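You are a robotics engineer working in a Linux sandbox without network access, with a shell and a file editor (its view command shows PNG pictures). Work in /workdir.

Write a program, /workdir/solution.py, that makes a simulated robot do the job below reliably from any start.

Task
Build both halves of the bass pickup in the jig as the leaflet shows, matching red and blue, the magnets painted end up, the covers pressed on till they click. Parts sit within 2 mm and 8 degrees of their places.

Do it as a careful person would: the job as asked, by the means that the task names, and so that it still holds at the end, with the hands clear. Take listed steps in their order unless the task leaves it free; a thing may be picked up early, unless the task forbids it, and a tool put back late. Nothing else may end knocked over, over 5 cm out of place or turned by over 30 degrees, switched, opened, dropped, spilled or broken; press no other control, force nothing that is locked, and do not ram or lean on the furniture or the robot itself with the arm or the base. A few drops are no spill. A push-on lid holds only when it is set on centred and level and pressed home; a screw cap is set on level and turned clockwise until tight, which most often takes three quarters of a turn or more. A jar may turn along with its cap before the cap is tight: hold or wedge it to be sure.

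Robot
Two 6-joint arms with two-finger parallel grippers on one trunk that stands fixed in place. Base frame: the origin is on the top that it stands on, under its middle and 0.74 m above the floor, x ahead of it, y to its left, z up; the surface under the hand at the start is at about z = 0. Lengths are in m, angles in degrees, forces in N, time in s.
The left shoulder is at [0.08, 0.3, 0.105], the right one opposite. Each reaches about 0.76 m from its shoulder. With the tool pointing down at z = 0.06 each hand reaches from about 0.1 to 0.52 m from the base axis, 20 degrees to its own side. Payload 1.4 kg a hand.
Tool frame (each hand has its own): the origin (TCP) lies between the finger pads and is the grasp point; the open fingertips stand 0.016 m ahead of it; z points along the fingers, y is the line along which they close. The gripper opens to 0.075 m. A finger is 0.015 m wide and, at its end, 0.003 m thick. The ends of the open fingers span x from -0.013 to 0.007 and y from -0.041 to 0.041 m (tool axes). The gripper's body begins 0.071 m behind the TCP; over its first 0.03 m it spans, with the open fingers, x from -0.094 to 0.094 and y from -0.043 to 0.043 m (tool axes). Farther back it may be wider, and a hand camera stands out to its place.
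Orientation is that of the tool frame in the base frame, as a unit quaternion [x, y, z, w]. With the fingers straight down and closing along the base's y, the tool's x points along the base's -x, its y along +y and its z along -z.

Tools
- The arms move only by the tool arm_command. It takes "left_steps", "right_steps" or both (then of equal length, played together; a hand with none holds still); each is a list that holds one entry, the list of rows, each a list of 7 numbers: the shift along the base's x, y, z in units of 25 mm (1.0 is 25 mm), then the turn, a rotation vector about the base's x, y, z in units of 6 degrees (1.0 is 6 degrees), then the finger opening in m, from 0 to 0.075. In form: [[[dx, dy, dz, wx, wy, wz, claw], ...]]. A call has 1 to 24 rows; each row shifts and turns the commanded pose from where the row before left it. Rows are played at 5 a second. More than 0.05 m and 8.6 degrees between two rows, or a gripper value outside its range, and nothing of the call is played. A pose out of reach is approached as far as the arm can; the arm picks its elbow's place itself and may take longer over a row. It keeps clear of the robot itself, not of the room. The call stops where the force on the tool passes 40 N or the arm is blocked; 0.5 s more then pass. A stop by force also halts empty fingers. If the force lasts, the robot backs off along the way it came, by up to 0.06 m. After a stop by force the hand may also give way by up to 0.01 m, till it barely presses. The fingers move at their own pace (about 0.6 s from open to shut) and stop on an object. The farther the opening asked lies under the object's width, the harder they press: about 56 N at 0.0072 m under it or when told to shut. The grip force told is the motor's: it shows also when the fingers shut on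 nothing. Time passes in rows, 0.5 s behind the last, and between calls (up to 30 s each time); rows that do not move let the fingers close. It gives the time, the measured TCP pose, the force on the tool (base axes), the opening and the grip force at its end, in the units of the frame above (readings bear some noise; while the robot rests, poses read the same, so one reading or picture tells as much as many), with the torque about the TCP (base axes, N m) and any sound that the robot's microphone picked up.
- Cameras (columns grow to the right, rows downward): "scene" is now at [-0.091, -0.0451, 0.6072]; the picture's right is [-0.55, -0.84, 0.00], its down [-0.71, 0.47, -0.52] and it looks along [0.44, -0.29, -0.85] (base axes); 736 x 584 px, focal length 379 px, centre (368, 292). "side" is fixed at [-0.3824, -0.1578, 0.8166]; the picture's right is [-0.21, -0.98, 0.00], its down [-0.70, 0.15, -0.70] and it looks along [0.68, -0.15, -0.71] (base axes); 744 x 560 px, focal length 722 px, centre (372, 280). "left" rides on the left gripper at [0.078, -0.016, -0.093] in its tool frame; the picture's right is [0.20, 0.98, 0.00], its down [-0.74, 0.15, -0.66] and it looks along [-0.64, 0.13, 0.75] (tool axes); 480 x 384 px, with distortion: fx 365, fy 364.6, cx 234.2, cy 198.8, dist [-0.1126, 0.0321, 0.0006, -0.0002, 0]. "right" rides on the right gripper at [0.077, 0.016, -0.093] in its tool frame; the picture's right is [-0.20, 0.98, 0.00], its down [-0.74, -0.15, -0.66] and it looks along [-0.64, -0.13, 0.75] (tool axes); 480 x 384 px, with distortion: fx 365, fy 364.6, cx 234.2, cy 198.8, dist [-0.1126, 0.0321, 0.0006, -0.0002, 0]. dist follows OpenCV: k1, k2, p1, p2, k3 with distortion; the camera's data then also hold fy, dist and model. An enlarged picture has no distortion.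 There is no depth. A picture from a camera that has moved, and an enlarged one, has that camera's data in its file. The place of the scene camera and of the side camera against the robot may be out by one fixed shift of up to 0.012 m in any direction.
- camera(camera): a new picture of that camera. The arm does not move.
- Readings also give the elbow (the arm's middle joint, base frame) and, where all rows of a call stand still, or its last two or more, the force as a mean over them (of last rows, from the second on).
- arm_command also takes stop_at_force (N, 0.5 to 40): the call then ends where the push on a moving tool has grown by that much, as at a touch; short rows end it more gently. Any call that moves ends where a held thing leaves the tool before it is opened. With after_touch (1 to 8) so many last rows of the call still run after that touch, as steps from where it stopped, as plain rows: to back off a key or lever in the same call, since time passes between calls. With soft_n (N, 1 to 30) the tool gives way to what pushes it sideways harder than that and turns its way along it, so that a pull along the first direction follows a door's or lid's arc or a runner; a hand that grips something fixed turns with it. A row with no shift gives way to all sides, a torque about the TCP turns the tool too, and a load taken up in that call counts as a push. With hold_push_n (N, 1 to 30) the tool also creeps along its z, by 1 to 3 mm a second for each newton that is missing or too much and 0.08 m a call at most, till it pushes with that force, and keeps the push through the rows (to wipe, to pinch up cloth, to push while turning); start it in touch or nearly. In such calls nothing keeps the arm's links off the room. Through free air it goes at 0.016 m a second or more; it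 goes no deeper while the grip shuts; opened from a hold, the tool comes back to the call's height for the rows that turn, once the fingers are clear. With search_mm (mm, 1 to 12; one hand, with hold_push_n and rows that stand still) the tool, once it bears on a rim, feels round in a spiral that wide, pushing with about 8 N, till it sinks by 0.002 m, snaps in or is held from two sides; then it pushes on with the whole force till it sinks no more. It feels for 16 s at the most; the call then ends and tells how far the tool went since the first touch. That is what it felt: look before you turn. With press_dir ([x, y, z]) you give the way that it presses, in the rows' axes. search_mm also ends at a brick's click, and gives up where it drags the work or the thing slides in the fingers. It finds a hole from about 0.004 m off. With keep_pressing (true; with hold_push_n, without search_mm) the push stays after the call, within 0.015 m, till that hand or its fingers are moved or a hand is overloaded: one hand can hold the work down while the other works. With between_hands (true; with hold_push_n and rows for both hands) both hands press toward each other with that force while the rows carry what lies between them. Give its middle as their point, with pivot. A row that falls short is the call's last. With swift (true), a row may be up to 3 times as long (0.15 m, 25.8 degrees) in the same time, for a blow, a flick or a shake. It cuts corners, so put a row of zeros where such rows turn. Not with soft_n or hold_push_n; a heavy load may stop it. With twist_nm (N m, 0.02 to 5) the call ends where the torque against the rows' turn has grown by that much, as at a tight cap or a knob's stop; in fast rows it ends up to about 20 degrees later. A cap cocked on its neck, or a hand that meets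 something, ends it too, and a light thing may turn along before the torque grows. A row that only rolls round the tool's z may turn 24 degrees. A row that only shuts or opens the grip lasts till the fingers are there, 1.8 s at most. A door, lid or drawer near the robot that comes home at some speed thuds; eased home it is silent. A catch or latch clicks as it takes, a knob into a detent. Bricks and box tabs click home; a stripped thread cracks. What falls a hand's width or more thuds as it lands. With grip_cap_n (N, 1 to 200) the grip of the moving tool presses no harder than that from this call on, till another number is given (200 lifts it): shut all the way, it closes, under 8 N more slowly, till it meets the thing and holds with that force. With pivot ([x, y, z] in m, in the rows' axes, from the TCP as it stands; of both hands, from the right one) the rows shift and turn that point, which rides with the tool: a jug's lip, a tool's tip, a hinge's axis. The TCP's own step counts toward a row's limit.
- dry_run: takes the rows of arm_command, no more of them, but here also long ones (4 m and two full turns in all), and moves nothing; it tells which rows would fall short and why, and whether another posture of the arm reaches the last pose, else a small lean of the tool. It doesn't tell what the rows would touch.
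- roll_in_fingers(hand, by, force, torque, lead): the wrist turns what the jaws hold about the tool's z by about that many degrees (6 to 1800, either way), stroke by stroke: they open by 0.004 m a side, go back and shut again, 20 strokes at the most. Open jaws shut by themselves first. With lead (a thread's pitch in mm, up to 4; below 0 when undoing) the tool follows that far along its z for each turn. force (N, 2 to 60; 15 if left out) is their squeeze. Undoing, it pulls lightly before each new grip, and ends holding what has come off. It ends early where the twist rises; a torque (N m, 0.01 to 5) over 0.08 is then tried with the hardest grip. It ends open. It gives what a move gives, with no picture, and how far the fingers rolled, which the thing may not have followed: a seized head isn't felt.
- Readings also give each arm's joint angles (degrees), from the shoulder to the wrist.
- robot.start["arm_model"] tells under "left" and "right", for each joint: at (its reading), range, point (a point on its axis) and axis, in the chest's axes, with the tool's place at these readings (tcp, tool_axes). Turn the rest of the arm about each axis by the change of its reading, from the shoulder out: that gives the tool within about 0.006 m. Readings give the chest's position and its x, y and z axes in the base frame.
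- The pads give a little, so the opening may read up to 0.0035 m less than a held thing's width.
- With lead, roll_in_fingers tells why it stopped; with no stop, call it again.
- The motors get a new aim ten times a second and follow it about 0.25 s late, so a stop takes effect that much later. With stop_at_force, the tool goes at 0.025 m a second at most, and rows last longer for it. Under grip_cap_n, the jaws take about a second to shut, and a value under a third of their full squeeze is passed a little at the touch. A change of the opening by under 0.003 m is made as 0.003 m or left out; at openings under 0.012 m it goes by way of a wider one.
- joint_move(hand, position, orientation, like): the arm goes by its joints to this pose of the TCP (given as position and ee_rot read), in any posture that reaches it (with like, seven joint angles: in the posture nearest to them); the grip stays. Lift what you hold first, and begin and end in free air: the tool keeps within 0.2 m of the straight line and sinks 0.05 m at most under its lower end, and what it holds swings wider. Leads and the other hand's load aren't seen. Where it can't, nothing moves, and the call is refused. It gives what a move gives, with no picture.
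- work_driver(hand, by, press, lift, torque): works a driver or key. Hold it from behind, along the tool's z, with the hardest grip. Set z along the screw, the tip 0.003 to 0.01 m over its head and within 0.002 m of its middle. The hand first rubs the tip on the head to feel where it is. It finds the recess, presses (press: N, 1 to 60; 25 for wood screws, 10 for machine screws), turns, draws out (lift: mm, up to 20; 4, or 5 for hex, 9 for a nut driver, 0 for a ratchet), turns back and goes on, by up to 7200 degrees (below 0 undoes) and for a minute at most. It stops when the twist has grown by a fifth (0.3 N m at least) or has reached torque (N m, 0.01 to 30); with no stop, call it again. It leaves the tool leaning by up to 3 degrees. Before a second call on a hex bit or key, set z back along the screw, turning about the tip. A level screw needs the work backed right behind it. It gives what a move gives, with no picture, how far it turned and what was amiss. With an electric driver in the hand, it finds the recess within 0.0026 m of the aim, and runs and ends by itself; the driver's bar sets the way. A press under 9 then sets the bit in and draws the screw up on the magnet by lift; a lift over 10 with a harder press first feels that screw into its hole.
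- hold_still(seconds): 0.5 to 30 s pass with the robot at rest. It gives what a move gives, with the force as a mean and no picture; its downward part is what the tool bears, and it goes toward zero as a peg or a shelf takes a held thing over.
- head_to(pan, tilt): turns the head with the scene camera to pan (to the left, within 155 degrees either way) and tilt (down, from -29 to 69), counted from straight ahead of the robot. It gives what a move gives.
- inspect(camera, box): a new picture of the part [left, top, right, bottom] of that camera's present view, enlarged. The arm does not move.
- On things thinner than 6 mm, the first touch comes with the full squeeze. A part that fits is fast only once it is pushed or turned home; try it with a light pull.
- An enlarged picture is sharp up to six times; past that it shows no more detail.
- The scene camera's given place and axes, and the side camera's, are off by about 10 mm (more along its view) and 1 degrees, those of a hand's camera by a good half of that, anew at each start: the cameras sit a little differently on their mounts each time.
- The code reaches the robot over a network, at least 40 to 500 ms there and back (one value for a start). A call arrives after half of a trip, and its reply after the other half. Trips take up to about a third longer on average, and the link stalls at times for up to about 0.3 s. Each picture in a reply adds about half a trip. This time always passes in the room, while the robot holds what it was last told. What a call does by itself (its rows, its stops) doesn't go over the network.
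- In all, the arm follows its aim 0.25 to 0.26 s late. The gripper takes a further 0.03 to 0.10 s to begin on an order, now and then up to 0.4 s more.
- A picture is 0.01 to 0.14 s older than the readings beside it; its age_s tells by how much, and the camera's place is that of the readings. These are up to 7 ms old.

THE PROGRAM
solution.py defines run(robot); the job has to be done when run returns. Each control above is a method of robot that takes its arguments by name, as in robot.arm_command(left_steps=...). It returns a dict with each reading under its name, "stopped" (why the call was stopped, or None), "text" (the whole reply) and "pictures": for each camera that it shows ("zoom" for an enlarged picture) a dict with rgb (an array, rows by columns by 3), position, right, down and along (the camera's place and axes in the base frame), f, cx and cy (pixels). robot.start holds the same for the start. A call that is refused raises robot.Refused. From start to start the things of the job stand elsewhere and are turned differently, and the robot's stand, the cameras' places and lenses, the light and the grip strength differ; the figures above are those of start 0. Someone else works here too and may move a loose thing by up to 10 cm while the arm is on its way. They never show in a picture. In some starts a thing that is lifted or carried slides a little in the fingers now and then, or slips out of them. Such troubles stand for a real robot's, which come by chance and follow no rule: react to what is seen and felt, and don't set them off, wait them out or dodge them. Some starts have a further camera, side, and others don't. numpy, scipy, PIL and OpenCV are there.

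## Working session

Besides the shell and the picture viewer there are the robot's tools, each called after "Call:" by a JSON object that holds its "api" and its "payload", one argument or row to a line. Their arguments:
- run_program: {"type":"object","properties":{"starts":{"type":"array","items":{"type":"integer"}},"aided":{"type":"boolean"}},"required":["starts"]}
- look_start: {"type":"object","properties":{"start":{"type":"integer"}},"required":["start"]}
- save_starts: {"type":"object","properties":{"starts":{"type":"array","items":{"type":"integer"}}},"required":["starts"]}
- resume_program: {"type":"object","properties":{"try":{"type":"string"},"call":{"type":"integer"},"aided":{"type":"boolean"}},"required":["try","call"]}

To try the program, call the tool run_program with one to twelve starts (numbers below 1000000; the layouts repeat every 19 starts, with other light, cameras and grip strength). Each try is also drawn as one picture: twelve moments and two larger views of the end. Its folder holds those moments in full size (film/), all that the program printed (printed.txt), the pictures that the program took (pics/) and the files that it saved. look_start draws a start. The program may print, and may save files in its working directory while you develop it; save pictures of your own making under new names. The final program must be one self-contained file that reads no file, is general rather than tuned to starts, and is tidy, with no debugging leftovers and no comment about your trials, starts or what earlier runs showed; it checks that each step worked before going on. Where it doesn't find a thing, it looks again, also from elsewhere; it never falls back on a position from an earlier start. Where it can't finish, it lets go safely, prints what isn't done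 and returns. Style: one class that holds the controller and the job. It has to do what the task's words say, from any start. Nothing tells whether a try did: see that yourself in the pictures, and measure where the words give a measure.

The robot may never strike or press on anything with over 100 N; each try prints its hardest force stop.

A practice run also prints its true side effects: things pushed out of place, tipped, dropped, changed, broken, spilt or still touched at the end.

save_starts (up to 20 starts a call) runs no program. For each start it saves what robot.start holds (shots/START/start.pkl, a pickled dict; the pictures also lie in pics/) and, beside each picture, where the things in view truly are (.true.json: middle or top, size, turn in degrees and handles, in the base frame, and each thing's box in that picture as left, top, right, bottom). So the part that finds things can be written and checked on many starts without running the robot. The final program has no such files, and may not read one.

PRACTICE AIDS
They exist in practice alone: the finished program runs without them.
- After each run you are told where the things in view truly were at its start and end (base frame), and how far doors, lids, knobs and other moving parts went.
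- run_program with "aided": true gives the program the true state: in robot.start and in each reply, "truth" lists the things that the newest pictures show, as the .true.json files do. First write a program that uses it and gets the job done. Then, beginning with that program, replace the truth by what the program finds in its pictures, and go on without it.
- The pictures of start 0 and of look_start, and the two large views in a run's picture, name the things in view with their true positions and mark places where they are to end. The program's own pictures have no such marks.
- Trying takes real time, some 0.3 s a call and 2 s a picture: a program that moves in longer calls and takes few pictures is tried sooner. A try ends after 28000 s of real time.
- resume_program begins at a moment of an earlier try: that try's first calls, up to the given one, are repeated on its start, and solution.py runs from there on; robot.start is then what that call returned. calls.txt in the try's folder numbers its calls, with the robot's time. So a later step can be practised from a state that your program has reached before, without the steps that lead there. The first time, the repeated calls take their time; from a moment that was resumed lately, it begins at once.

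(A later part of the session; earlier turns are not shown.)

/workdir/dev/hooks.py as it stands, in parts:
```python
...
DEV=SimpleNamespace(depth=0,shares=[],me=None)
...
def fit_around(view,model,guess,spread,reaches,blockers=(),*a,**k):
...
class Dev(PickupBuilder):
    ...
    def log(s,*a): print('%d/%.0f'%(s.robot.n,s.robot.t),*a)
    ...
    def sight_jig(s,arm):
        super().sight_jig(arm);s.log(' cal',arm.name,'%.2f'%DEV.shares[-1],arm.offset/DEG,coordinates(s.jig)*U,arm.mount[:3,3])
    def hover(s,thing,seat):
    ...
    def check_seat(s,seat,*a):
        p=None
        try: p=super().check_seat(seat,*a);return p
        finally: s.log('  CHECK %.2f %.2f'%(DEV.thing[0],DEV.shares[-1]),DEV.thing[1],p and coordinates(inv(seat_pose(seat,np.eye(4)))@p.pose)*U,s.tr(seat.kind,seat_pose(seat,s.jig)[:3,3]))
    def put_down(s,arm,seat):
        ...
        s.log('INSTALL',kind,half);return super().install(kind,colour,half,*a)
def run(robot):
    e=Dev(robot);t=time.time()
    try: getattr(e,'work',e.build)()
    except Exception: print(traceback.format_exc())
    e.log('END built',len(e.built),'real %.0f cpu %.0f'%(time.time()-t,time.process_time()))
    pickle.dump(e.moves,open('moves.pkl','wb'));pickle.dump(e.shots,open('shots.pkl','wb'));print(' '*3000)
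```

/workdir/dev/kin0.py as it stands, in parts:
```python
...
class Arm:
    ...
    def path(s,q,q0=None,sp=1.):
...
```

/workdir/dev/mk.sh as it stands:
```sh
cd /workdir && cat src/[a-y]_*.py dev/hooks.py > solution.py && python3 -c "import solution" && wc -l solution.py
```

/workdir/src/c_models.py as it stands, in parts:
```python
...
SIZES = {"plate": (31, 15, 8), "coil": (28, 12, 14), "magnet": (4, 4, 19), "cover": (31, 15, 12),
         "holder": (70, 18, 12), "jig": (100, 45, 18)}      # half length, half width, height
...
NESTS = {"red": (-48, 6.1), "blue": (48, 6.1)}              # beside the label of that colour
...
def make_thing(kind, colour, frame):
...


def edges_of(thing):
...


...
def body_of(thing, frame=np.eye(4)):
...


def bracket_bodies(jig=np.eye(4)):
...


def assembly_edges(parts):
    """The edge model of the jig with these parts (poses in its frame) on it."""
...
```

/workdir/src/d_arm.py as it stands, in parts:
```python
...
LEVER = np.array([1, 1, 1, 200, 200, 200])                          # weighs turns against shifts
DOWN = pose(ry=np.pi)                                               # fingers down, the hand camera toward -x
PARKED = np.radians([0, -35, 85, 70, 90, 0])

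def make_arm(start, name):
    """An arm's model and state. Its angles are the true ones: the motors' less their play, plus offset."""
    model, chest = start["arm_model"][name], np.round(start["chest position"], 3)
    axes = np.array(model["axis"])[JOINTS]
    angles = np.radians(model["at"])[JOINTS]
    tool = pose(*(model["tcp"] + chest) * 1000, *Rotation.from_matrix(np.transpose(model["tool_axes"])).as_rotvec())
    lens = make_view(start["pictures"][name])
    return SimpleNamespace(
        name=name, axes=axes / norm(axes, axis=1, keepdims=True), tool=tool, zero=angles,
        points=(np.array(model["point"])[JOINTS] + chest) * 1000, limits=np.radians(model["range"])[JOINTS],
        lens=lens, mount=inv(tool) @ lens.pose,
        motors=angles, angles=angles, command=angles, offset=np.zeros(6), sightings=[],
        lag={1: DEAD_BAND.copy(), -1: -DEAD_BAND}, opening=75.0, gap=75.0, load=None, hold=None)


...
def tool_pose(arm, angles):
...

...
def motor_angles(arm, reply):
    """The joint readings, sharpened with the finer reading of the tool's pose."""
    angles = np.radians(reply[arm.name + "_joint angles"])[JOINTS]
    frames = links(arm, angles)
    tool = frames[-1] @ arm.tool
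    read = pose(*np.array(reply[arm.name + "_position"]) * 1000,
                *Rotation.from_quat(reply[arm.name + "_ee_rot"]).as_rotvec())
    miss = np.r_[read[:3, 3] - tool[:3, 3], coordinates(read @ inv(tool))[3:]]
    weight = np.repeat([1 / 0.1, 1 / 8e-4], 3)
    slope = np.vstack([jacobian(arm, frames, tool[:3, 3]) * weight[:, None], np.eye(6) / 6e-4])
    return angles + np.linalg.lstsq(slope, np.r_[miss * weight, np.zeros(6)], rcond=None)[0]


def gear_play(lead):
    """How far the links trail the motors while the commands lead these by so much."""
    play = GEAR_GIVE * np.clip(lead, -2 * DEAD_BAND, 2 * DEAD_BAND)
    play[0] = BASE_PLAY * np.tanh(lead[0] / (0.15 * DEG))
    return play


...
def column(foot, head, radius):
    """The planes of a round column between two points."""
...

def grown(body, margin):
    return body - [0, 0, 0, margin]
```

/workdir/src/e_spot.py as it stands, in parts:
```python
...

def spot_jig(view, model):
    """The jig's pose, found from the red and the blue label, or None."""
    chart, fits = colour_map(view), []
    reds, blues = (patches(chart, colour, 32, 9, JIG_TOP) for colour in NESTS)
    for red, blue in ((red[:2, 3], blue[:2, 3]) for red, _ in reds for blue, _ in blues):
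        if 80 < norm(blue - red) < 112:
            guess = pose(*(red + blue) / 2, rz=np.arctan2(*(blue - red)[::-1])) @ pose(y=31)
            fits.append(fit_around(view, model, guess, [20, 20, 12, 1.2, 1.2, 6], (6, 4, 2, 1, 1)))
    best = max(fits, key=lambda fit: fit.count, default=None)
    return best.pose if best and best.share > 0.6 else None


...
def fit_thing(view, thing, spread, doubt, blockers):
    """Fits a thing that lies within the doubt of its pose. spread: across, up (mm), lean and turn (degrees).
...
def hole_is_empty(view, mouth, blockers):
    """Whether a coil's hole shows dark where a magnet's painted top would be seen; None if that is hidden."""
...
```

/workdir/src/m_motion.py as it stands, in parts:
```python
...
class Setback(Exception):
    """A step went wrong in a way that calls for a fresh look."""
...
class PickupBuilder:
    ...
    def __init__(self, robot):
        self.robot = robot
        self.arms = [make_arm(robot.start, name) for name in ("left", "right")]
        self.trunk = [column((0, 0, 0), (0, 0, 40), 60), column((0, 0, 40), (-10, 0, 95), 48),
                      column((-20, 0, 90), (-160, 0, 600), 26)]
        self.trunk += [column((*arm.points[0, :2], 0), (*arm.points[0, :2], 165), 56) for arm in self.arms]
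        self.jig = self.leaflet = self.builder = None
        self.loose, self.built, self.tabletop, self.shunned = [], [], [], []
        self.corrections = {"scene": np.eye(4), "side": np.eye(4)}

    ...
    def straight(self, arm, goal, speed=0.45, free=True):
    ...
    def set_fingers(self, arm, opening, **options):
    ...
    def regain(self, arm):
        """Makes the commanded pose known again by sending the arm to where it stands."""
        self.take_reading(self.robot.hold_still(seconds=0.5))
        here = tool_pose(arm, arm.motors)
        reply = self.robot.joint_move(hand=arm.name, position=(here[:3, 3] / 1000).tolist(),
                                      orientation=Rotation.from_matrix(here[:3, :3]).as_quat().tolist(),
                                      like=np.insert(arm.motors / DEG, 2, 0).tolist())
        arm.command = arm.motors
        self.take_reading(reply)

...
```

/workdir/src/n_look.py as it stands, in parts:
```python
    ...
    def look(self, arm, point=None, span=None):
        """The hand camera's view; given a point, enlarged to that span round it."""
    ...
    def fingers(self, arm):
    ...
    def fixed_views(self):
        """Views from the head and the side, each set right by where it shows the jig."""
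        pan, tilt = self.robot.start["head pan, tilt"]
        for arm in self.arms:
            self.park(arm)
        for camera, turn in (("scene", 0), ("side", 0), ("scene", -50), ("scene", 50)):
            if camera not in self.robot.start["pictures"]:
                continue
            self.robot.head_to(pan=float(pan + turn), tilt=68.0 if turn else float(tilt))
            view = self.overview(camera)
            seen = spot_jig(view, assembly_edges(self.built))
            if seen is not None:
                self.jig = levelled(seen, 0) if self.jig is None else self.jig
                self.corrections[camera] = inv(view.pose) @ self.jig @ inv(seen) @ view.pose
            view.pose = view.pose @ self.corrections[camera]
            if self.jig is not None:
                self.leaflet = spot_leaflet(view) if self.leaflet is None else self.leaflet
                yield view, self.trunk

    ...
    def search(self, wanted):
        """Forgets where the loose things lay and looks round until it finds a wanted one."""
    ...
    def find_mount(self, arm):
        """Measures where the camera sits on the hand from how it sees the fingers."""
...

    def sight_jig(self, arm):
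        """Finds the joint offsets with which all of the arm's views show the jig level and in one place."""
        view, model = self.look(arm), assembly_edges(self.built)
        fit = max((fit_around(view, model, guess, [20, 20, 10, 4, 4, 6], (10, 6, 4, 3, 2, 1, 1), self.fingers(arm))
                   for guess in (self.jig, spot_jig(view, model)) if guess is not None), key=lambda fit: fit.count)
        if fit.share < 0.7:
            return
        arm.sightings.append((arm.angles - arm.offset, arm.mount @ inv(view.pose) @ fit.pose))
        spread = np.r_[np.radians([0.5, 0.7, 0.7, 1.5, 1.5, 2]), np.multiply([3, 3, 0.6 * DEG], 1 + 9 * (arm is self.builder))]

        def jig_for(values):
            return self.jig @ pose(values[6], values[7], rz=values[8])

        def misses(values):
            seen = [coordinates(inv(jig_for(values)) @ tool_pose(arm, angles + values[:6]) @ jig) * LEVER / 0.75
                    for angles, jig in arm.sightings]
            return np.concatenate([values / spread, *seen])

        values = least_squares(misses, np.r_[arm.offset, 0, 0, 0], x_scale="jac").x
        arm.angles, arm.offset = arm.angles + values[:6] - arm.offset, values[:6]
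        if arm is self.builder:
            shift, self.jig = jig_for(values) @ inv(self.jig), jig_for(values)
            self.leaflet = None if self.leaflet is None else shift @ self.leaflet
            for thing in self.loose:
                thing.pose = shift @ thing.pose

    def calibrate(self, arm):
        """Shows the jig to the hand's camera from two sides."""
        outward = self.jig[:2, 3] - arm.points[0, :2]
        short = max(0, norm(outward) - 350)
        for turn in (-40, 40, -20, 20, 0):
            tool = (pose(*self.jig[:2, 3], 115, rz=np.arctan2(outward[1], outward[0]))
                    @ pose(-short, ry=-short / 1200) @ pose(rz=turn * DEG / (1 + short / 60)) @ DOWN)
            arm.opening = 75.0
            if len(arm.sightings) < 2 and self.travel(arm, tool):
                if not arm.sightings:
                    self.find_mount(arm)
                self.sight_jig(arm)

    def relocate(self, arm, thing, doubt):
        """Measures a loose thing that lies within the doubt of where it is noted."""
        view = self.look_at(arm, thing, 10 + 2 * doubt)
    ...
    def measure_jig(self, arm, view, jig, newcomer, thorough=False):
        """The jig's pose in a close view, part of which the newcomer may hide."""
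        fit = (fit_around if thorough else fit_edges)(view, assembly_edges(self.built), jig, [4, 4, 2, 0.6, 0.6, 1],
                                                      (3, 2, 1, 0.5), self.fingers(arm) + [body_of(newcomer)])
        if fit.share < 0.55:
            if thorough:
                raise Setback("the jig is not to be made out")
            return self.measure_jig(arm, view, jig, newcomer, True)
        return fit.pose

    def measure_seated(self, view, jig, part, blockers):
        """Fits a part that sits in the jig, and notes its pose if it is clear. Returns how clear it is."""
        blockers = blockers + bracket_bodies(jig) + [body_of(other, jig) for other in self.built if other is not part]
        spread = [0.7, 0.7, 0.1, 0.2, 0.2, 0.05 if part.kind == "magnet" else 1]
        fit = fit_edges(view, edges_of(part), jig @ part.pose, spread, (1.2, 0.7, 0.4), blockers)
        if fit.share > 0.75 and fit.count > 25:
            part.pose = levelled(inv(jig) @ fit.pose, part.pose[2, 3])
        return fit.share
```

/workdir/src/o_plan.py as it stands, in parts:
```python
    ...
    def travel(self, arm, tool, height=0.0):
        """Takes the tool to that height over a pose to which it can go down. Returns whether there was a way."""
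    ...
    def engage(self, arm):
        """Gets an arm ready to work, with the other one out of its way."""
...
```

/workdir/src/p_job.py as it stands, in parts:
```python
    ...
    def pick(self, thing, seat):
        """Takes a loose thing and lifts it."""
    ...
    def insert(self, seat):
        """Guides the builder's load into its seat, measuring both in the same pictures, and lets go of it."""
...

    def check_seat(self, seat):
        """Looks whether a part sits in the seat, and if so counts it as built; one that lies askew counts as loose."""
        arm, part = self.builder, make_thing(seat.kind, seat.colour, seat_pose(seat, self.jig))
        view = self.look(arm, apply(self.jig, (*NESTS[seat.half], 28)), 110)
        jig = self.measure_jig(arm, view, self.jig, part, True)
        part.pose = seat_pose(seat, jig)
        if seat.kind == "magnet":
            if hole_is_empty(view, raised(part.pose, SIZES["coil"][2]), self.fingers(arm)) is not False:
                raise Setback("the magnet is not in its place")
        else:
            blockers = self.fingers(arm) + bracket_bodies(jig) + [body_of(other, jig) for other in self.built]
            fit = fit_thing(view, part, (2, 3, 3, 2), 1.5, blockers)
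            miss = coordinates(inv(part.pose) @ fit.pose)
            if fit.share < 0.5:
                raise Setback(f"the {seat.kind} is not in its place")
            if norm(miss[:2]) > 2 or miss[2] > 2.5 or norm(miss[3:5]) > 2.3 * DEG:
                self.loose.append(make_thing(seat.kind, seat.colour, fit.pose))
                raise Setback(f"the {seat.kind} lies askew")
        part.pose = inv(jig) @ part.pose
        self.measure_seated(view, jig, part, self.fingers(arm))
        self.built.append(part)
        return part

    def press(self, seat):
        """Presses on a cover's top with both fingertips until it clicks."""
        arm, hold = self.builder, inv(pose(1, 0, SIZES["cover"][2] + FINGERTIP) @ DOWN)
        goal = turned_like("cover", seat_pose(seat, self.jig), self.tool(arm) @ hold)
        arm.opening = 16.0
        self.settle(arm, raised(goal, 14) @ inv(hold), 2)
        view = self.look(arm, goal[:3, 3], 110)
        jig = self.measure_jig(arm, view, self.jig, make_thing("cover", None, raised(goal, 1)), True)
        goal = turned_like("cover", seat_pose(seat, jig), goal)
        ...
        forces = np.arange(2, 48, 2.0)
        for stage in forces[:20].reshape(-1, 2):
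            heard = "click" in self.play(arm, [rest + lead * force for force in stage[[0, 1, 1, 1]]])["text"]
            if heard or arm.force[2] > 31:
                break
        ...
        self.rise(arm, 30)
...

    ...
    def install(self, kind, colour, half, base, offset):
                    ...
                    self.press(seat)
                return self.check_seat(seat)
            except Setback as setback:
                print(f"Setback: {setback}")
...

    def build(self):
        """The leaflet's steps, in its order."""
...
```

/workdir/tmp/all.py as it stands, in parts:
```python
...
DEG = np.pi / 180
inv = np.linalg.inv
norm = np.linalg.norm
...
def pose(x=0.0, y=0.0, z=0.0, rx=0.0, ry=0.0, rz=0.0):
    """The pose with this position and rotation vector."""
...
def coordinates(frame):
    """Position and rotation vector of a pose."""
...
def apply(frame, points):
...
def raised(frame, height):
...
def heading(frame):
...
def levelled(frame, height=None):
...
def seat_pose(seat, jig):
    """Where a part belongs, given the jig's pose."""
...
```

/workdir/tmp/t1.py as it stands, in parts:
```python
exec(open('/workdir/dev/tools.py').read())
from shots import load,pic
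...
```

```bash
cd /workdir && cat > tmp/e.py <<'E'
import sys;sys.path.insert(0,'/workdir/dev');from ed import *
fn('src/c_models.py','assembly_edges','')
sub('src/e_spot.py','def spot_jig(view, model):','def spot_jig(view, parts):',
'''"""The jig's pose, found from the red and the blue label, or None."""''','''"""The pose of the jig with these parts on it, found from the red and the blue label, or None."""''',
'''            fits.append(fit_around(view, model, guess, [20, 20, 12, 1.2, 1.2, 6], (6, 4, 2, 1, 1)))''',
'''            fits.append(fit_around(view, jig_edges, guess, [20, 20, 12, 1.2, 1.2, 6], (6, 4, 2, 1, 1),
                                   [body_of(part, guess) for part in parts]))''')
sub('src/d_arm.py','offset=np.zeros(6), sightings=[],','offset=np.zeros(6), shift=np.zeros(3), sightings=None,',
'''    """An arm's model and state. Its angles are the true ones: the motors' less their play, plus offset."""''',
'''    """An arm's model and state.

    Its angles are the true ones: the motors' less their play, plus the offset. The shift takes
    its own readings into the frame in which the things are noted.
    """''',
'''* 1000,
                *Rotation.from_quat''','''* 1000 + arm.shift,
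                *Rotation.from_quat''',
'''def gear_play(''','''def fit_arm(arm, jig):
    """Finds the joint offsets and the shift with which all the arm's sightings show the jig in this pose."""
    spread = np.r_[np.radians([2, 0.7, 0.7, 2, 2, 2]), 30, 30, 3]

    def misses(values):
        seen = [coordinates(inv(jig) @ pose(*values[6:] - arm.shift) @ tool_pose(arm, angles + values[:6]) @ sighted)
                for angles, sighted in arm.sightings]
        return np.r_[values / spread, np.ravel(seen * LEVER / 0.75)]

    offset, shift = np.split(least_squares(misses, np.r_[arm.offset, arm.shift], x_scale=spread).x, [6])
    arm.points, arm.tool = arm.points + shift - arm.shift, pose(*shift - arm.shift) @ arm.tool
    arm.angles, arm.offset, arm.shift = arm.angles + offset - arm.offset, offset, shift


def gear_play(''',
'PARKED =','READY = np.radians([0, 10, 105, 65, 90, 0])\nPARKED =')
sub('src/m_motion.py','''        self.trunk = [column((0, 0, 0), (0, 0, 40), 60), column((0, 0, 40), (-10, 0, 95), 48),
                      column((-20, 0, 90), (-160, 0, 600), 26)]
        self.trunk += [column((*arm.points[0, :2], 0), (*arm.points[0, :2], 165), 56) for arm in self.arms]
''','''        self.trunk = trunk_bodies(np.zeros(3), self.arms)
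''','(here[:3, 3] / 1000)','((here[:3, 3] - arm.shift) / 1000)')
sub('src/d_arm.py','def grown(','''def trunk_bodies(origin, arms):
    """The head's post and the arms' pedestals."""
    post = (((0, 0, 0), (0, 0, 40), 60), ((0, 0, 40), (-10, 0, 95), 48), ((-20, 0, 90), (-160, 0, 600), 26))
    return ([column(origin + foot, origin + head, radius) for foot, head, radius in post]
            + [column((*arm.points[0, :2], 0), (*arm.points[0, :2], 165), 56) for arm in arms])


def grown(''')
sub('src/n_look.py','spot_jig(view, assembly_edges(self.built))','spot_jig(view, self.built)')
fn('src/n_look.py','sight_jig','''
    def sight_jig(self, arm):
        """Finds the jig in the hand's view, and corrects the arm's model by it."""
        view, blockers = self.look(arm), self.fingers(arm) + [body_of(part, self.jig) for part in self.built]
        steps = (0,) if arm.sightings else (0, -30, 30)
        fit = max((fit_around(view, jig_edges, self.jig @ pose(x, y), [20, 20, 10, 4, 4, 6], (10, 6, 4, 3, 2, 1, 1), blockers)
                   for x in steps for y in steps), key=lambda fit: fit.count)
        if fit.share > 0.7:
            arm.sightings.append((arm.angles - arm.offset, arm.mount @ inv(view.pose) @ fit.pose))
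            fit_arm(arm, self.jig)
''')
fn('src/n_look.py','calibrate','''
    def calibrate(self, arm):
        """Shows the jig to the hand's camera from two sides."""
        outward, ready = self.jig[:2, 3] - arm.points[0, :2], tool_pose(arm, READY)[:3, 3] - arm.shift
        short, arm.sightings, arm.opening = max(0, norm(outward) - 350), [], 75.0
        for turn in (-40, 40, -20, 20, 0):
            tool = (pose(*self.jig[:2, 3], 115, rz=np.arctan2(outward[1], outward[0]))
                    @ pose(-short, ry=-short / 1200) @ pose(rz=turn * DEG / (1 + short / 60)) @ DOWN)
            if len(arm.sightings) < 2 and self.travel(arm, tool):
                if not arm.sightings:
                    self.find_mount(arm)
                self.sight_jig(arm)
        if arm is self.builder:         # the robot's own frame lies where the readings place it
            self.trunk = trunk_bodies((tool_pose(arm, READY + arm.offset)[:3, 3] - ready) * (1, 1, 0), self.arms)
''')
sub('src/o_plan.py','if not arm.sightings:','if arm.sightings is None:')
sub('src/n_look.py','''        fit = (fit_around if thorough else fit_edges)(view, assembly_edges(self.built), jig, [4, 4, 2, 0.6, 0.6, 1],
                                                      (3, 2, 1, 0.5), self.fingers(arm) + [body_of(newcomer)])
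''','''        blockers = self.fingers(arm) + [body_of(newcomer)] + [grown(body_of(part, jig), 0.5) for part in self.built]
        fit = (fit_around if thorough else fit_edges)(view, jig_edges, jig, [4, 4, 2, 0.6, 0.6, 1], (3, 2, 1, 0.5), blockers)
''')
fn('src/n_look.py','measure_seated','''
    def measure_seated(self, view, jig, part, blockers):
        """Fits a part that sits in the jig with some play, and notes its pose if it is clear."""
        blockers = blockers + bracket_bodies(jig) + [body_of(other, jig) for other in self.built if other is not part]
        fit = (fit_edges if part.kind == "plate" else fit_around)(
            view, edges_of(part), jig @ part.pose, [0.7, 0.7, 0.1, 0.2, 0.2, 1], (1.2, 0.7, 0.4), blockers)
        if fit.share > 0.7 and fit.count > 25:
            part.pose = levelled(inv(jig) @ fit.pose, part.pose[2, 3])
        return fit
''')
fn('src/p_job.py','check_seat','''
    def check_seat(self, seat):
        """Looks whether a part sits in the seat, and if so returns it; one that lies askew counts as loose."""
        arm, part = self.builder, make_thing(seat.kind, seat.colour, seat_pose(seat, np.eye(4)))
        view = self.look(arm, apply(self.jig, (*NESTS[seat.half], 28)), 120)
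        jig = self.measure_jig(arm, view, self.jig, make_thing(seat.kind, None, self.jig @ part.pose), True)
        if seat.kind == "magnet":
            if hole_is_empty(view, raised(jig @ part.pose, SIZES["coil"][2]), self.fingers(arm)) is not False:
                raise Setback("the magnet is not in its place")
            return part
        level = self.measure_seated(view, jig, part, self.fingers(arm))
        blockers = self.fingers(arm) + bracket_bodies(jig) + [body_of(other, jig) for other in self.built]
        free = fit_thing(view, make_thing(seat.kind, seat.colour, level.pose), (2, 3, 3, 2), 1.5, blockers)
        if free.share > 0.6 and free.count > 1.15 * level.count:
            self.loose.append(make_thing(seat.kind, seat.colour, free.pose))
            raise Setback(f"the {seat.kind} lies askew")
        if level.share < 0.55:
            raise Setback(f"the {seat.kind} is not in its place")
        return part
''')
sub('src/p_job.py','''                return self.check_seat(seat)
''','''                self.built.append(self.check_seat(seat))
                return self.built[-1]
''','arm.force[2] > 31','arm.force[2] > 34','forces[:20]','forces[:22]')
sub('dev/hooks.py',"coordinates(s.jig)*U,arm.mount","arm.shift,arm.mount",
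"""s.log('  CHECK %.2f %.2f'%(DEV.thing[0],DEV.shares[-1]),DEV.thing[1],""","""s.log('  CHECK',*(['%.2f'%f['share'] for f in s.shots[-1]['fits']]),'' if seat.kind=='magnet' else DEV.thing[1],""",
"def run(robot):","""    def work(s):
        import os
        if int(os.getcwd().split('start')[-1])<DROPS: return s.build()
        s.search(lambda thing: True);a=s.builder=min(s.arms,key=lambda arm:norm(arm.points[0,:2]-s.jig[:2,3]));s.engage(a)
        for k,c in enumerate(['red','blue']*2):
            t=min((t for t in s.loose if (t.kind,t.colour)==('magnet',c)),key=lambda t:abs(norm(t.pose[:2,3]-a.points[0,:2])-300)+50*t.pose[2,3])
            s.pick(t,None)
            if k==3: s.travel(a,s.jig@pose(0,0,27,rz=heading(s.tool(a)@DOWN)-heading(s.jig))@DOWN,52)
            else: s.straight(a,s.tool(a)@pose(ry=-.3))
            a.load=None;s.set_fingers(a,40);s.robot.hold_still(seconds=3);s.look(a)
        s.search(lambda thing: True)
        for t in [t for t in s.robot.truth if t['name'].endswith('magnet') and t['tilt']>10]:
            s.log('lying',t);p=np.array(t['centre'])*1000+np.r_[-s.trunk[0][:,3]@s.trunk[0][:,:2]/6,0];o=p[:2]-a.points[0,:2];a.opening=30.
            for tilt in(10,40):
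                if s.travel(a,pose(*p,rz=np.arctan2(o[1],o[0]))@pose(ry=-tilt*DEG)@pose(z=16)@DOWN,45): s.look(a);s.look(a,p,75)
DROPS=900
def run(robot):""")
E
python3 tmp/e.py && sh dev/mk.sh
```

```text
1528 solution.py
```

Call:
{"api": "run_program", "payload": {
  "starts": [96,98,99,101,104,109,912,917],
  "aided": true
}}

```text
start 96: the program ran to its end; ended at 1121 s after 848 calls; force stops 0; side effects: pu cover blue is still touched; picture: runs/017_start96/film.png
truly, at the start (base frame, m): base plate middle [0.217, 0.123, 0.004], turned -44.0 degrees; red coil middle [0.249, -0.009, 0.007], turned 46.0 degrees; red magnet middle [0.149, 0.067, 0.009], turned -138.0 degrees; red magnet middle [0.19, 0.002, 0.009], turned 83.0 degrees; red magnet middle [0.306, -0.048, 0.009], turned -127.0 degrees; red magnet middle [0.437, -0.12, 0.009], turned -111.0 degrees; base plate middle [0.351, -0.012, 0.004], turned 42.0 degrees; blue coil middle [0.723, -0.222, 0.007], turned -165.0 degrees; blue magnet middle [0.451, -0.157, 0.009], turned -50.0 degrees; blue magnet middle [0.471, -0.39, 0.015], turned -19.0 degrees; blue magnet middle [0.503, -0.401, 0.015], turned -19.0 degrees; blue magnet middle [0.601, -0.345, 0.009], turned 167.0 degrees; pickup cover middle [0.194, -0.209, 0.006], turned -98.0 degrees; pickup cover middle [0.546, -0.274, 0.006], turned 105.0 degrees; magnet holder middle [0.487, -0.396, 0.006], turned -19.0 degrees; pickup leaflet middle [0.565, 0.063, 0.133], turned -47.0 degrees
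truly, at the end (base frame, m): base plate middle [0.392, -0.199, 0.022], turned 135.0 degrees; red coil middle [0.323, -0.131, 0.028], turned -45.0 degrees; red magnet middle [0.335, -0.143, 0.03], turned -177.0 degrees; red magnet middle [0.327, -0.135, 0.03], turned 31.0 degrees; red magnet middle [0.311, -0.119, 0.03], turned 180.0 degrees; red magnet middle [0.319, -0.127, 0.03], turned 27.0 degrees; base plate middle [0.324, -0.131, 0.022], turned -45.0 degrees; blue coil middle [0.392, -0.198, 0.028], turned 135.0 degrees; blue magnet middle [0.379, -0.187, 0.03], turned -90.0 degrees; blue magnet middle [0.387, -0.194, 0.03], turned 120.0 degrees; blue magnet middle [0.395, -0.202, 0.03], turned 119.0 degrees; blue magnet middle [0.404, -0.211, 0.03], turned 119.0 degrees; pickup cover middle [0.324, -0.131, 0.032], turned 135.0 degrees; pickup cover middle [0.324, -0.13, 0.05], turned -45.0 degrees; magnet holder middle [0.175, -0.045, 0.006], turned -45.0 degrees; pickup leaflet middle [0.565, 0.063, 0.133], turned -47.0 degrees

start 98: the program ran to its end; ended at 268 s after 147 calls; force stops 0; side effects: none; picture: runs/017_start98/film.png
truly, at the start (base frame, m): base plate middle [0.396, -0.047, 0.004], turned 120.0 degrees; red coil middle [0.151, -0.162, 0.007], turned -30.0 degrees; red magnet middle [0.283, 0.073, 0.009], turned -166.0 degrees; red magnet middle [0.154, -0.04, 0.015], turned -42.0 degrees; red magnet middle [0.231, -0.031, 0.009], turned -52.0 degrees; red magnet middle [0.321, -0.025, 0.009], turned -50.0 degrees; base plate middle [0.616, -0.362, 0.004], turned 106.0 degrees; blue coil middle [0.51, -0.195, 0.007], turned 25.0 degrees; blue magnet middle [0.447, -0.129, 0.009], turned 136.0 degrees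; blue magnet middle [0.463, -0.243, 0.009], turned -10.0 degrees; blue magnet middle [0.415, -0.419, 0.009], turned 86.0 degrees; blue magnet middle [0.485, -0.287, 0.009], turned 149.0 degrees; pickup cover middle [0.249, -0.219, 0.006], turned 82.0 degrees; pickup cover middle [0.296, -0.295, 0.006], turned -22.0 degrees; magnet holder middle [0.479, -0.349, 0.006], turned -45.0 degrees; pickup leaflet middle [0.629, -0.033, 0.133], turned -53.0 degrees
truly, at the end (base frame, m): base plate middle [0.396, -0.047, 0.004], turned 120.0 degrees; red coil middle [0.151, -0.162, 0.007], turned -30.0 degrees; red magnet middle [0.283, 0.073, 0.009], turned -166.0 degrees; red magnet middle [0.154, -0.04, 0.015], turned -42.0 degrees; red magnet middle [0.231, -0.031, 0.009], turned -52.0 degrees; red magnet middle [0.321, -0.025, 0.009], turned -50.0 degrees; base plate middle [0.616, -0.362, 0.004], turned 106.0 degrees; blue coil middle [0.51, -0.195, 0.007], turned 25.0 degrees; blue magnet middle [0.447, -0.129, 0.009], turned 136.0 degrees; blue magnet middle [0.463, -0.243, 0.009], turned -10.0 degrees; blue magnet middle [0.415, -0.419, 0.009], turned 86.0 degrees; blue magnet middle [0.485, -0.287, 0.009], turned 149.0 degrees; pickup cover middle [0.249, -0.219, 0.006], turned 82.0 degrees; pickup cover middle [0.296, -0.295, 0.006], turned -22.0 degrees; pickup leaflet middle [0.629, -0.033, 0.133], turned -53.0 degrees; magnet holder middle [0.166, -0.052, 0.006], turned -42.0 degrees

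start 99: the program ran to its end; ended at 810 s after 509 calls; force stops 0; side effects: none; picture: runs/017_start99/film.png
truly, at the start (base frame, m): base plate middle [0.626, 0.249, 0.004], turned 6.0 degrees; red coil middle [0.521, 0.173, 0.007], turned 56.0 degrees; red magnet middle [0.342, 0.339, 0.009], turned 136.0 degrees; red magnet middle [0.396, 0.236, 0.015], turned -133.0 degrees; red magnet middle [0.373, 0.212, 0.015], turned -133.0 degrees; red magnet middle [0.179, 0.285, 0.009], turned 104.0 degrees; base plate middle [0.399, 0.062, 0.004], turned -18.0 degrees; blue coil middle [0.142, 0.144, 0.007], turned -3.0 degrees; blue magnet middle [0.11, 0.086, 0.009], turned -157.0 degrees; blue magnet middle [0.232, -0.089, 0.015], turned -163.0 degrees; blue magnet middle [0.199, -0.099, 0.015], turned -163.0 degrees; blue magnet middle [-0.056, 0.057, 0.009], turned -155.0 degrees; pickup cover middle [0.331, -0.034, 0.006], turned 176.0 degrees; pickup cover middle [0.236, 0.249, 0.006], turned -7.0 degrees; magnet holder middle [0.385, 0.224, 0.006], turned -133.0 degrees; magnet holder middle [0.216, -0.094, 0.006], turned -163.0 degrees
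truly, at the end (base frame, m): base plate middle [0.224, 0.033, 0.022], turned -135.0 degrees; red coil middle [0.293, 0.102, 0.028], turned -135.0 degrees; red magnet middle [0.281, 0.089, 0.03], turned 0.0 degrees; red magnet middle [0.297, 0.105, 0.03], turned -90.0 degrees; red magnet middle [0.305, 0.114, 0.03], turned -90.0 degrees; red magnet middle [0.289, 0.098, 0.03], turned 150.0 degrees; base plate middle [0.293, 0.101, 0.022], turned -135.0 degrees; blue coil middle [0.224, 0.032, 0.028], turned -135.0 degrees; blue magnet middle [0.237, 0.044, 0.03], turned -119.0 degrees; blue magnet middle [0.228, 0.036, 0.03], turned -118.0 degrees; blue magnet middle [0.22, 0.028, 0.03], turned -118.0 degrees; blue magnet middle [0.0, 0.1, 0.004], turned -102.0 degrees; pickup cover middle [0.331, -0.034, 0.006], turned 176.0 degrees; pickup cover middle [0.236, 0.249, 0.006], turned -7.0 degrees; magnet holder middle [0.215, -0.093, 0.006], turned -163.0 degrees; magnet holder middle [0.385, 0.224, 0.006], turned -133.0 degrees

start 101: the program ran to its end; ended at 1902 s after 1127 calls; force stops 0; side effects: none; picture: runs/017_start101/film.png
truly, at the start (base frame, m): base plate middle [0.485, -0.165, 0.004], turned 163.0 degrees; red coil middle [0.431, -0.058, 0.007], turned 53.0 degrees; red magnet middle [0.178, 0.023, 0.009], turned -16.0 degrees; red magnet middle [0.347, -0.032, 0.009], turned 18.0 degrees; red magnet middle [0.157, -0.109, 0.015], turned -16.0 degrees; red magnet middle [0.273, -0.005, 0.009], turned 160.0 degrees; base plate middle [0.56, -0.404, 0.004], turned 132.0 degrees; blue coil middle [0.449, -0.298, 0.007], turned 145.0 degrees; blue magnet middle [0.3, -0.244, 0.009], turned 10.0 degrees; blue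 magnet middle [0.316, -0.374, 0.015], turned -43.0 degrees; blue magnet middle [0.486, -0.368, 0.009], turned -156.0 degrees; blue magnet middle [0.463, -0.498, 0.009], turned 66.0 degrees; pickup cover middle [0.383, -0.006, 0.006], turned -34.0 degrees; pickup cover middle [0.584, -0.26, 0.006], turned -58.0 degrees; magnet holder middle [0.328, -0.385, 0.006], turned -43.0 degrees; magnet holder middle [0.141, -0.105, 0.006], turned -16.0 degrees
truly, at the end (base frame, m): base plate middle [0.324, -0.131, 0.022], turned 135.0 degrees; red magnet middle [0.335, -0.144, 0.03], turned -60.0 degrees; red magnet middle [0.311, -0.119, 0.03], turned -32.0 degrees; red magnet middle [0.327, -0.135, 0.03], turned -60.0 degrees; red magnet middle [0.318, -0.127, 0.03], turned 119.0 degrees; base plate middle [0.391, -0.199, 0.022], turned 135.0 degrees; blue coil middle [0.391, -0.199, 0.028], turned 135.0 degrees; blue magnet middle [0.378, -0.187, 0.03], turned -32.0 degrees; blue magnet middle [0.387, -0.195, 0.03], turned -90.0 degrees; blue magnet middle [0.395, -0.203, 0.03], turned 151.0 degrees; blue magnet middle [0.403, -0.211, 0.03], turned 25.0 degrees; pickup cover middle [0.324, -0.131, 0.032], turned 136.0 degrees; pickup cover middle [0.35, -0.341, 0.011], turned -8.0 degrees; magnet holder middle [0.328, -0.386, 0.006], turned -43.0 degrees; magnet holder middle [0.141, -0.105, 0.006], turned -16.0 degrees

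start 104: the program ran to its end; ended at 1137 s after 807 calls; force stops 0; side effects: pu cover blue is still touched; picture: runs/017_start104/film.png
truly, at the start (base frame, m): base plate middle [0.343, 0.091, 0.004], turned 150.0 degrees; red coil middle [0.474, 0.229, 0.007], turned 39.0 degrees; red magnet middle [0.499, 0.319, 0.009], turned -69.0 degrees; red magnet middle [0.566, 0.345, 0.009], turned 80.0 degrees; red magnet middle [0.429, 0.373, 0.015], turned -136.0 degrees; red magnet middle [0.257, 0.387, 0.009], turned -151.0 degrees; base plate middle [0.236, 0.059, 0.004], turned -127.0 degrees; blue coil middle [0.437, 0.138, 0.007], turned -160.0 degrees; blue magnet middle [0.23, 0.239, 0.009], turned -154.0 degrees; blue magnet middle [0.239, 0.053, 0.012], turned 98.0 degrees; blue magnet middle [0.108, 0.188, 0.015], turned -119.0 degrees; blue magnet middle [0.05, 0.085, 0.009], turned 170.0 degrees; pickup cover middle [0.293, 0.486, 0.006], turned -147.0 degrees; pickup cover middle [0.263, -0.013, 0.006], turned -175.0 degrees; magnet holder middle [0.441, 0.385, 0.006], turned -136.0 degrees; pickup leaflet middle [0.554, 0.029, 0.133], turned -132.0 degrees
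truly, at the end (base frame, m): base plate middle [0.363, 0.241, 0.022], turned -135.0 degrees; red coil middle [0.363, 0.241, 0.028], turned 45.0 degrees; red magnet middle [0.367, 0.245, 0.03], turned -30.0 degrees; red magnet middle [0.351, 0.229, 0.03], turned 120.0 degrees; red magnet middle [0.376, 0.253, 0.03], turned -92.0 degrees; red magnet middle [0.359, 0.237, 0.03], turned -109.0 degrees; base plate middle [0.295, 0.174, 0.022], turned 45.0 degrees; blue coil middle [0.295, 0.174, 0.028], turned -135.0 degrees; blue magnet middle [0.307, 0.186, 0.03], turned 66.0 degrees; blue magnet middle [0.291, 0.17, 0.03], turned 132.0 degrees; blue magnet middle [0.299, 0.179, 0.03], turned -68.0 degrees; blue magnet middle [0.284, 0.162, 0.03], turned 32.0 degrees; pickup cover middle [0.363, 0.241, 0.032], turned -134.0 degrees; pickup cover middle [0.363, 0.244, 0.049], turned -135.0 degrees; magnet holder middle [0.441, 0.385, 0.006], turned -136.0 degrees; magnet holder middle [0.116, 0.203, 0.006], turned -120.0 degrees

start 109: the program ran to its end; ended at 1606 s after 1295 calls; force stops 0; side effects: pu cover red is still touched; picture: runs/017_start109/film.png
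truly, at the start (base frame, m): base plate middle [0.071, 0.087, 0.004], turned 125.0 degrees; red coil middle [0.068, -0.157, 0.007], turned 140.0 degrees; red magnet middle [0.132, -0.05, 0.009], turned -40.0 degrees; red magnet middle [0.211, -0.05, 0.009], turned -115.0 degrees; red magnet middle [0.109, -0.098, 0.015], turned -51.0 degrees; red magnet middle [0.161, -0.011, 0.009], turned 11.0 degrees; base plate middle [0.182, -0.223, 0.004], turned 121.0 degrees; blue coil middle [0.4, -0.318, 0.007], turned 48.0 degrees; blue magnet middle [0.339, -0.085, 0.009], turned -123.0 degrees; blue magnet middle [0.295, -0.398, 0.015], turned -66.0 degrees; blue magnet middle [0.309, -0.429, 0.015], turned -66.0 degrees; blue magnet middle [0.451, -0.289, 0.009], turned 76.0 degrees; pickup cover middle [0.264, 0.05, 0.006], turned -151.0 degrees; pickup cover middle [0.394, -0.128, 0.006], turned -120.0 degrees; magnet holder middle [0.302, -0.413, 0.006], turned -66.0 degrees; pickup leaflet middle [0.531, 0.012, 0.133], turned -48.0 degrees
truly, at the end (base frame, m): base plate middle [0.32, -0.199, 0.022], turned -45.0 degrees; red coil middle [0.253, -0.131, 0.028], turned -45.0 degrees; red magnet middle [0.249, -0.128, 0.03], turned -77.0 degrees; red magnet middle [0.241, -0.119, 0.03], turned -150.0 degrees; red magnet middle [0.257, -0.136, 0.03], turned -96.0 degrees; red magnet middle [0.265, -0.143, 0.03], turned -30.0 degrees; base plate middle [0.253, -0.131, 0.022], turned -45.0 degrees; blue coil middle [0.32, -0.199, 0.028], turned -45.0 degrees; blue magnet middle [0.308, -0.187, 0.03], turned -180.0 degrees; blue magnet middle [0.324, -0.203, 0.03], turned 60.0 degrees; blue magnet middle [0.332, -0.212, 0.03], turned -116.0 degrees; blue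 magnet middle [0.316, -0.195, 0.03], turned -151.0 degrees; pickup cover middle [0.255, -0.131, 0.05], turned 135.0 degrees; pickup cover middle [0.253, -0.131, 0.032], turned 135.0 degrees; magnet holder middle [0.099, -0.083, 0.006], turned -51.0 degrees; magnet holder middle [0.302, -0.413, 0.006], turned -67.0 degrees

start 912: the program ran to its end; ended at 186 s after 130 calls; force stops 0; side effects: none; picture: runs/017_start912/film.png
truly, at the start (base frame, m): base plate middle [0.421, -0.049, 0.004], turned 35.0 degrees; red coil middle [0.226, -0.214, 0.007], turned -162.0 degrees; red magnet middle [0.162, -0.035, 0.009], turned 161.0 degrees; red magnet middle [0.101, -0.073, 0.015], turned -45.0 degrees; red magnet middle [0.192, -0.154, 0.009], turned -77.0 degrees; red magnet middle [0.231, -0.085, 0.009], turned 158.0 degrees; base plate middle [0.436, -0.515, 0.004], turned 118.0 degrees; blue coil middle [0.463, -0.119, 0.007], turned -75.0 degrees; blue magnet middle [0.481, -0.275, 0.009], turned -99.0 degrees; blue magnet middle [0.348, -0.292, 0.009], turned -130.0 degrees; blue magnet middle [0.621, -0.275, 0.009], turned 18.0 degrees; pickup cover middle [0.298, -0.003, 0.006], turned -119.0 degrees; pickup cover middle [0.567, -0.178, 0.006], turned 9.0 degrees; magnet holder middle [0.479, -0.349, 0.006], turned -45.0 degrees; pickup leaflet middle [0.571, 0.041, 0.133], turned -44.0 degrees; magnet holder middle [0.113, -0.085, 0.006], turned -45.0 degrees
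truly, at the end (base frame, m): base plate middle [0.421, -0.049, 0.004], turned 35.0 degrees; red coil middle [0.226, -0.214, 0.007], turned -162.0 degrees; red magnet middle [0.181, -0.037, 0.004], turned 85.0 degrees; red magnet middle [0.101, -0.073, 0.015], turned -45.0 degrees; red magnet middle [0.192, -0.154, 0.009], turned -77.0 degrees; red magnet middle [0.259, -0.084, 0.004], turned 88.0 degrees; base plate middle [0.436, -0.515, 0.004], turned 118.0 degrees; blue coil middle [0.463, -0.119, 0.007], turned -75.0 degrees; blue magnet middle [0.339, -0.144, 0.022], turned 79.0 degrees; blue magnet middle [0.621, -0.275, 0.009], turned 18.0 degrees; pickup cover middle [0.298, -0.003, 0.006], turned -119.0 degrees; pickup cover middle [0.567, -0.178, 0.006], turned 9.0 degrees; magnet holder middle [0.113, -0.085, 0.006], turned -45.0 degrees; magnet holder middle [0.479, -0.349, 0.006], turned -45.0 degrees; pickup leaflet middle [0.571, 0.041, 0.133], turned -44.0 degrees

start 917: the program ran to its end; ended at 222 s after 140 calls; force stops 0; side effects: none; picture: runs/017_start917/film.png
truly, at the start (base frame, m): base plate middle [0.307, -0.011, 0.004], turned 131.0 degrees; red coil middle [0.273, 0.243, 0.007], turned 87.0 degrees; red magnet middle [0.431, 0.386, 0.009], turned -127.0 degrees; red magnet middle [0.509, 0.249, 0.009], turned -152.0 degrees; red magnet middle [0.463, 0.221, 0.009], turned -73.0 degrees; red magnet middle [0.255, 0.059, 0.009], turned 151.0 degrees; base plate middle [0.214, 0.176, 0.004], turned 2.0 degrees; blue coil middle [0.102, 0.114, 0.007], turned 78.0 degrees; blue magnet middle [0.26, 0.019, 0.009], turned -21.0 degrees; blue magnet middle [0.162, -0.05, 0.015], turned -119.0 degrees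; blue magnet middle [0.146, -0.08, 0.015], turned -119.0 degrees; pickup cover middle [0.433, 0.116, 0.006], turned -177.0 degrees; pickup cover middle [0.24, -0.129, 0.006], turned -58.0 degrees; magnet holder middle [0.45, 0.32, 0.006], turned -135.0 degrees; magnet holder middle [0.154, -0.065, 0.006], turned -119.0 degrees; pickup leaflet middle [0.556, -0.011, 0.133], turned -126.0 degrees
truly, at the end (base frame, m): base plate middle [0.307, -0.011, 0.004], turned 130.0 degrees; red coil middle [0.273, 0.243, 0.007], turned 87.0 degrees; red magnet middle [0.433, 0.357, 0.004], turned -177.0 degrees; red magnet middle [0.509, 0.249, 0.009], turned -152.0 degrees; red magnet middle [0.463, 0.221, 0.009], turned -73.0 degrees; red magnet middle [0.232, 0.036, 0.004], turned 129.0 degrees; base plate middle [0.214, 0.176, 0.004], turned 2.0 degrees; blue coil middle [0.102, 0.114, 0.007], turned 78.0 degrees; blue magnet middle [0.233, 0.019, 0.004], turned 132.0 degrees; blue magnet middle [0.162, -0.05, 0.015], turned -119.0 degrees; blue magnet middle [0.146, -0.08, 0.015], turned -119.0 degrees; blue magnet middle [0.325, 0.143, 0.022], turned -81.0 degrees; pickup cover middle [0.433, 0.116, 0.006], turned -177.0 degrees; pickup cover middle [0.24, -0.129, 0.006], turned -58.0 degrees; magnet holder middle [0.45, 0.32, 0.006], turned -135.0 degrees; magnet holder middle [0.154, -0.065, 0.006], turned -119.0 degrees
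```

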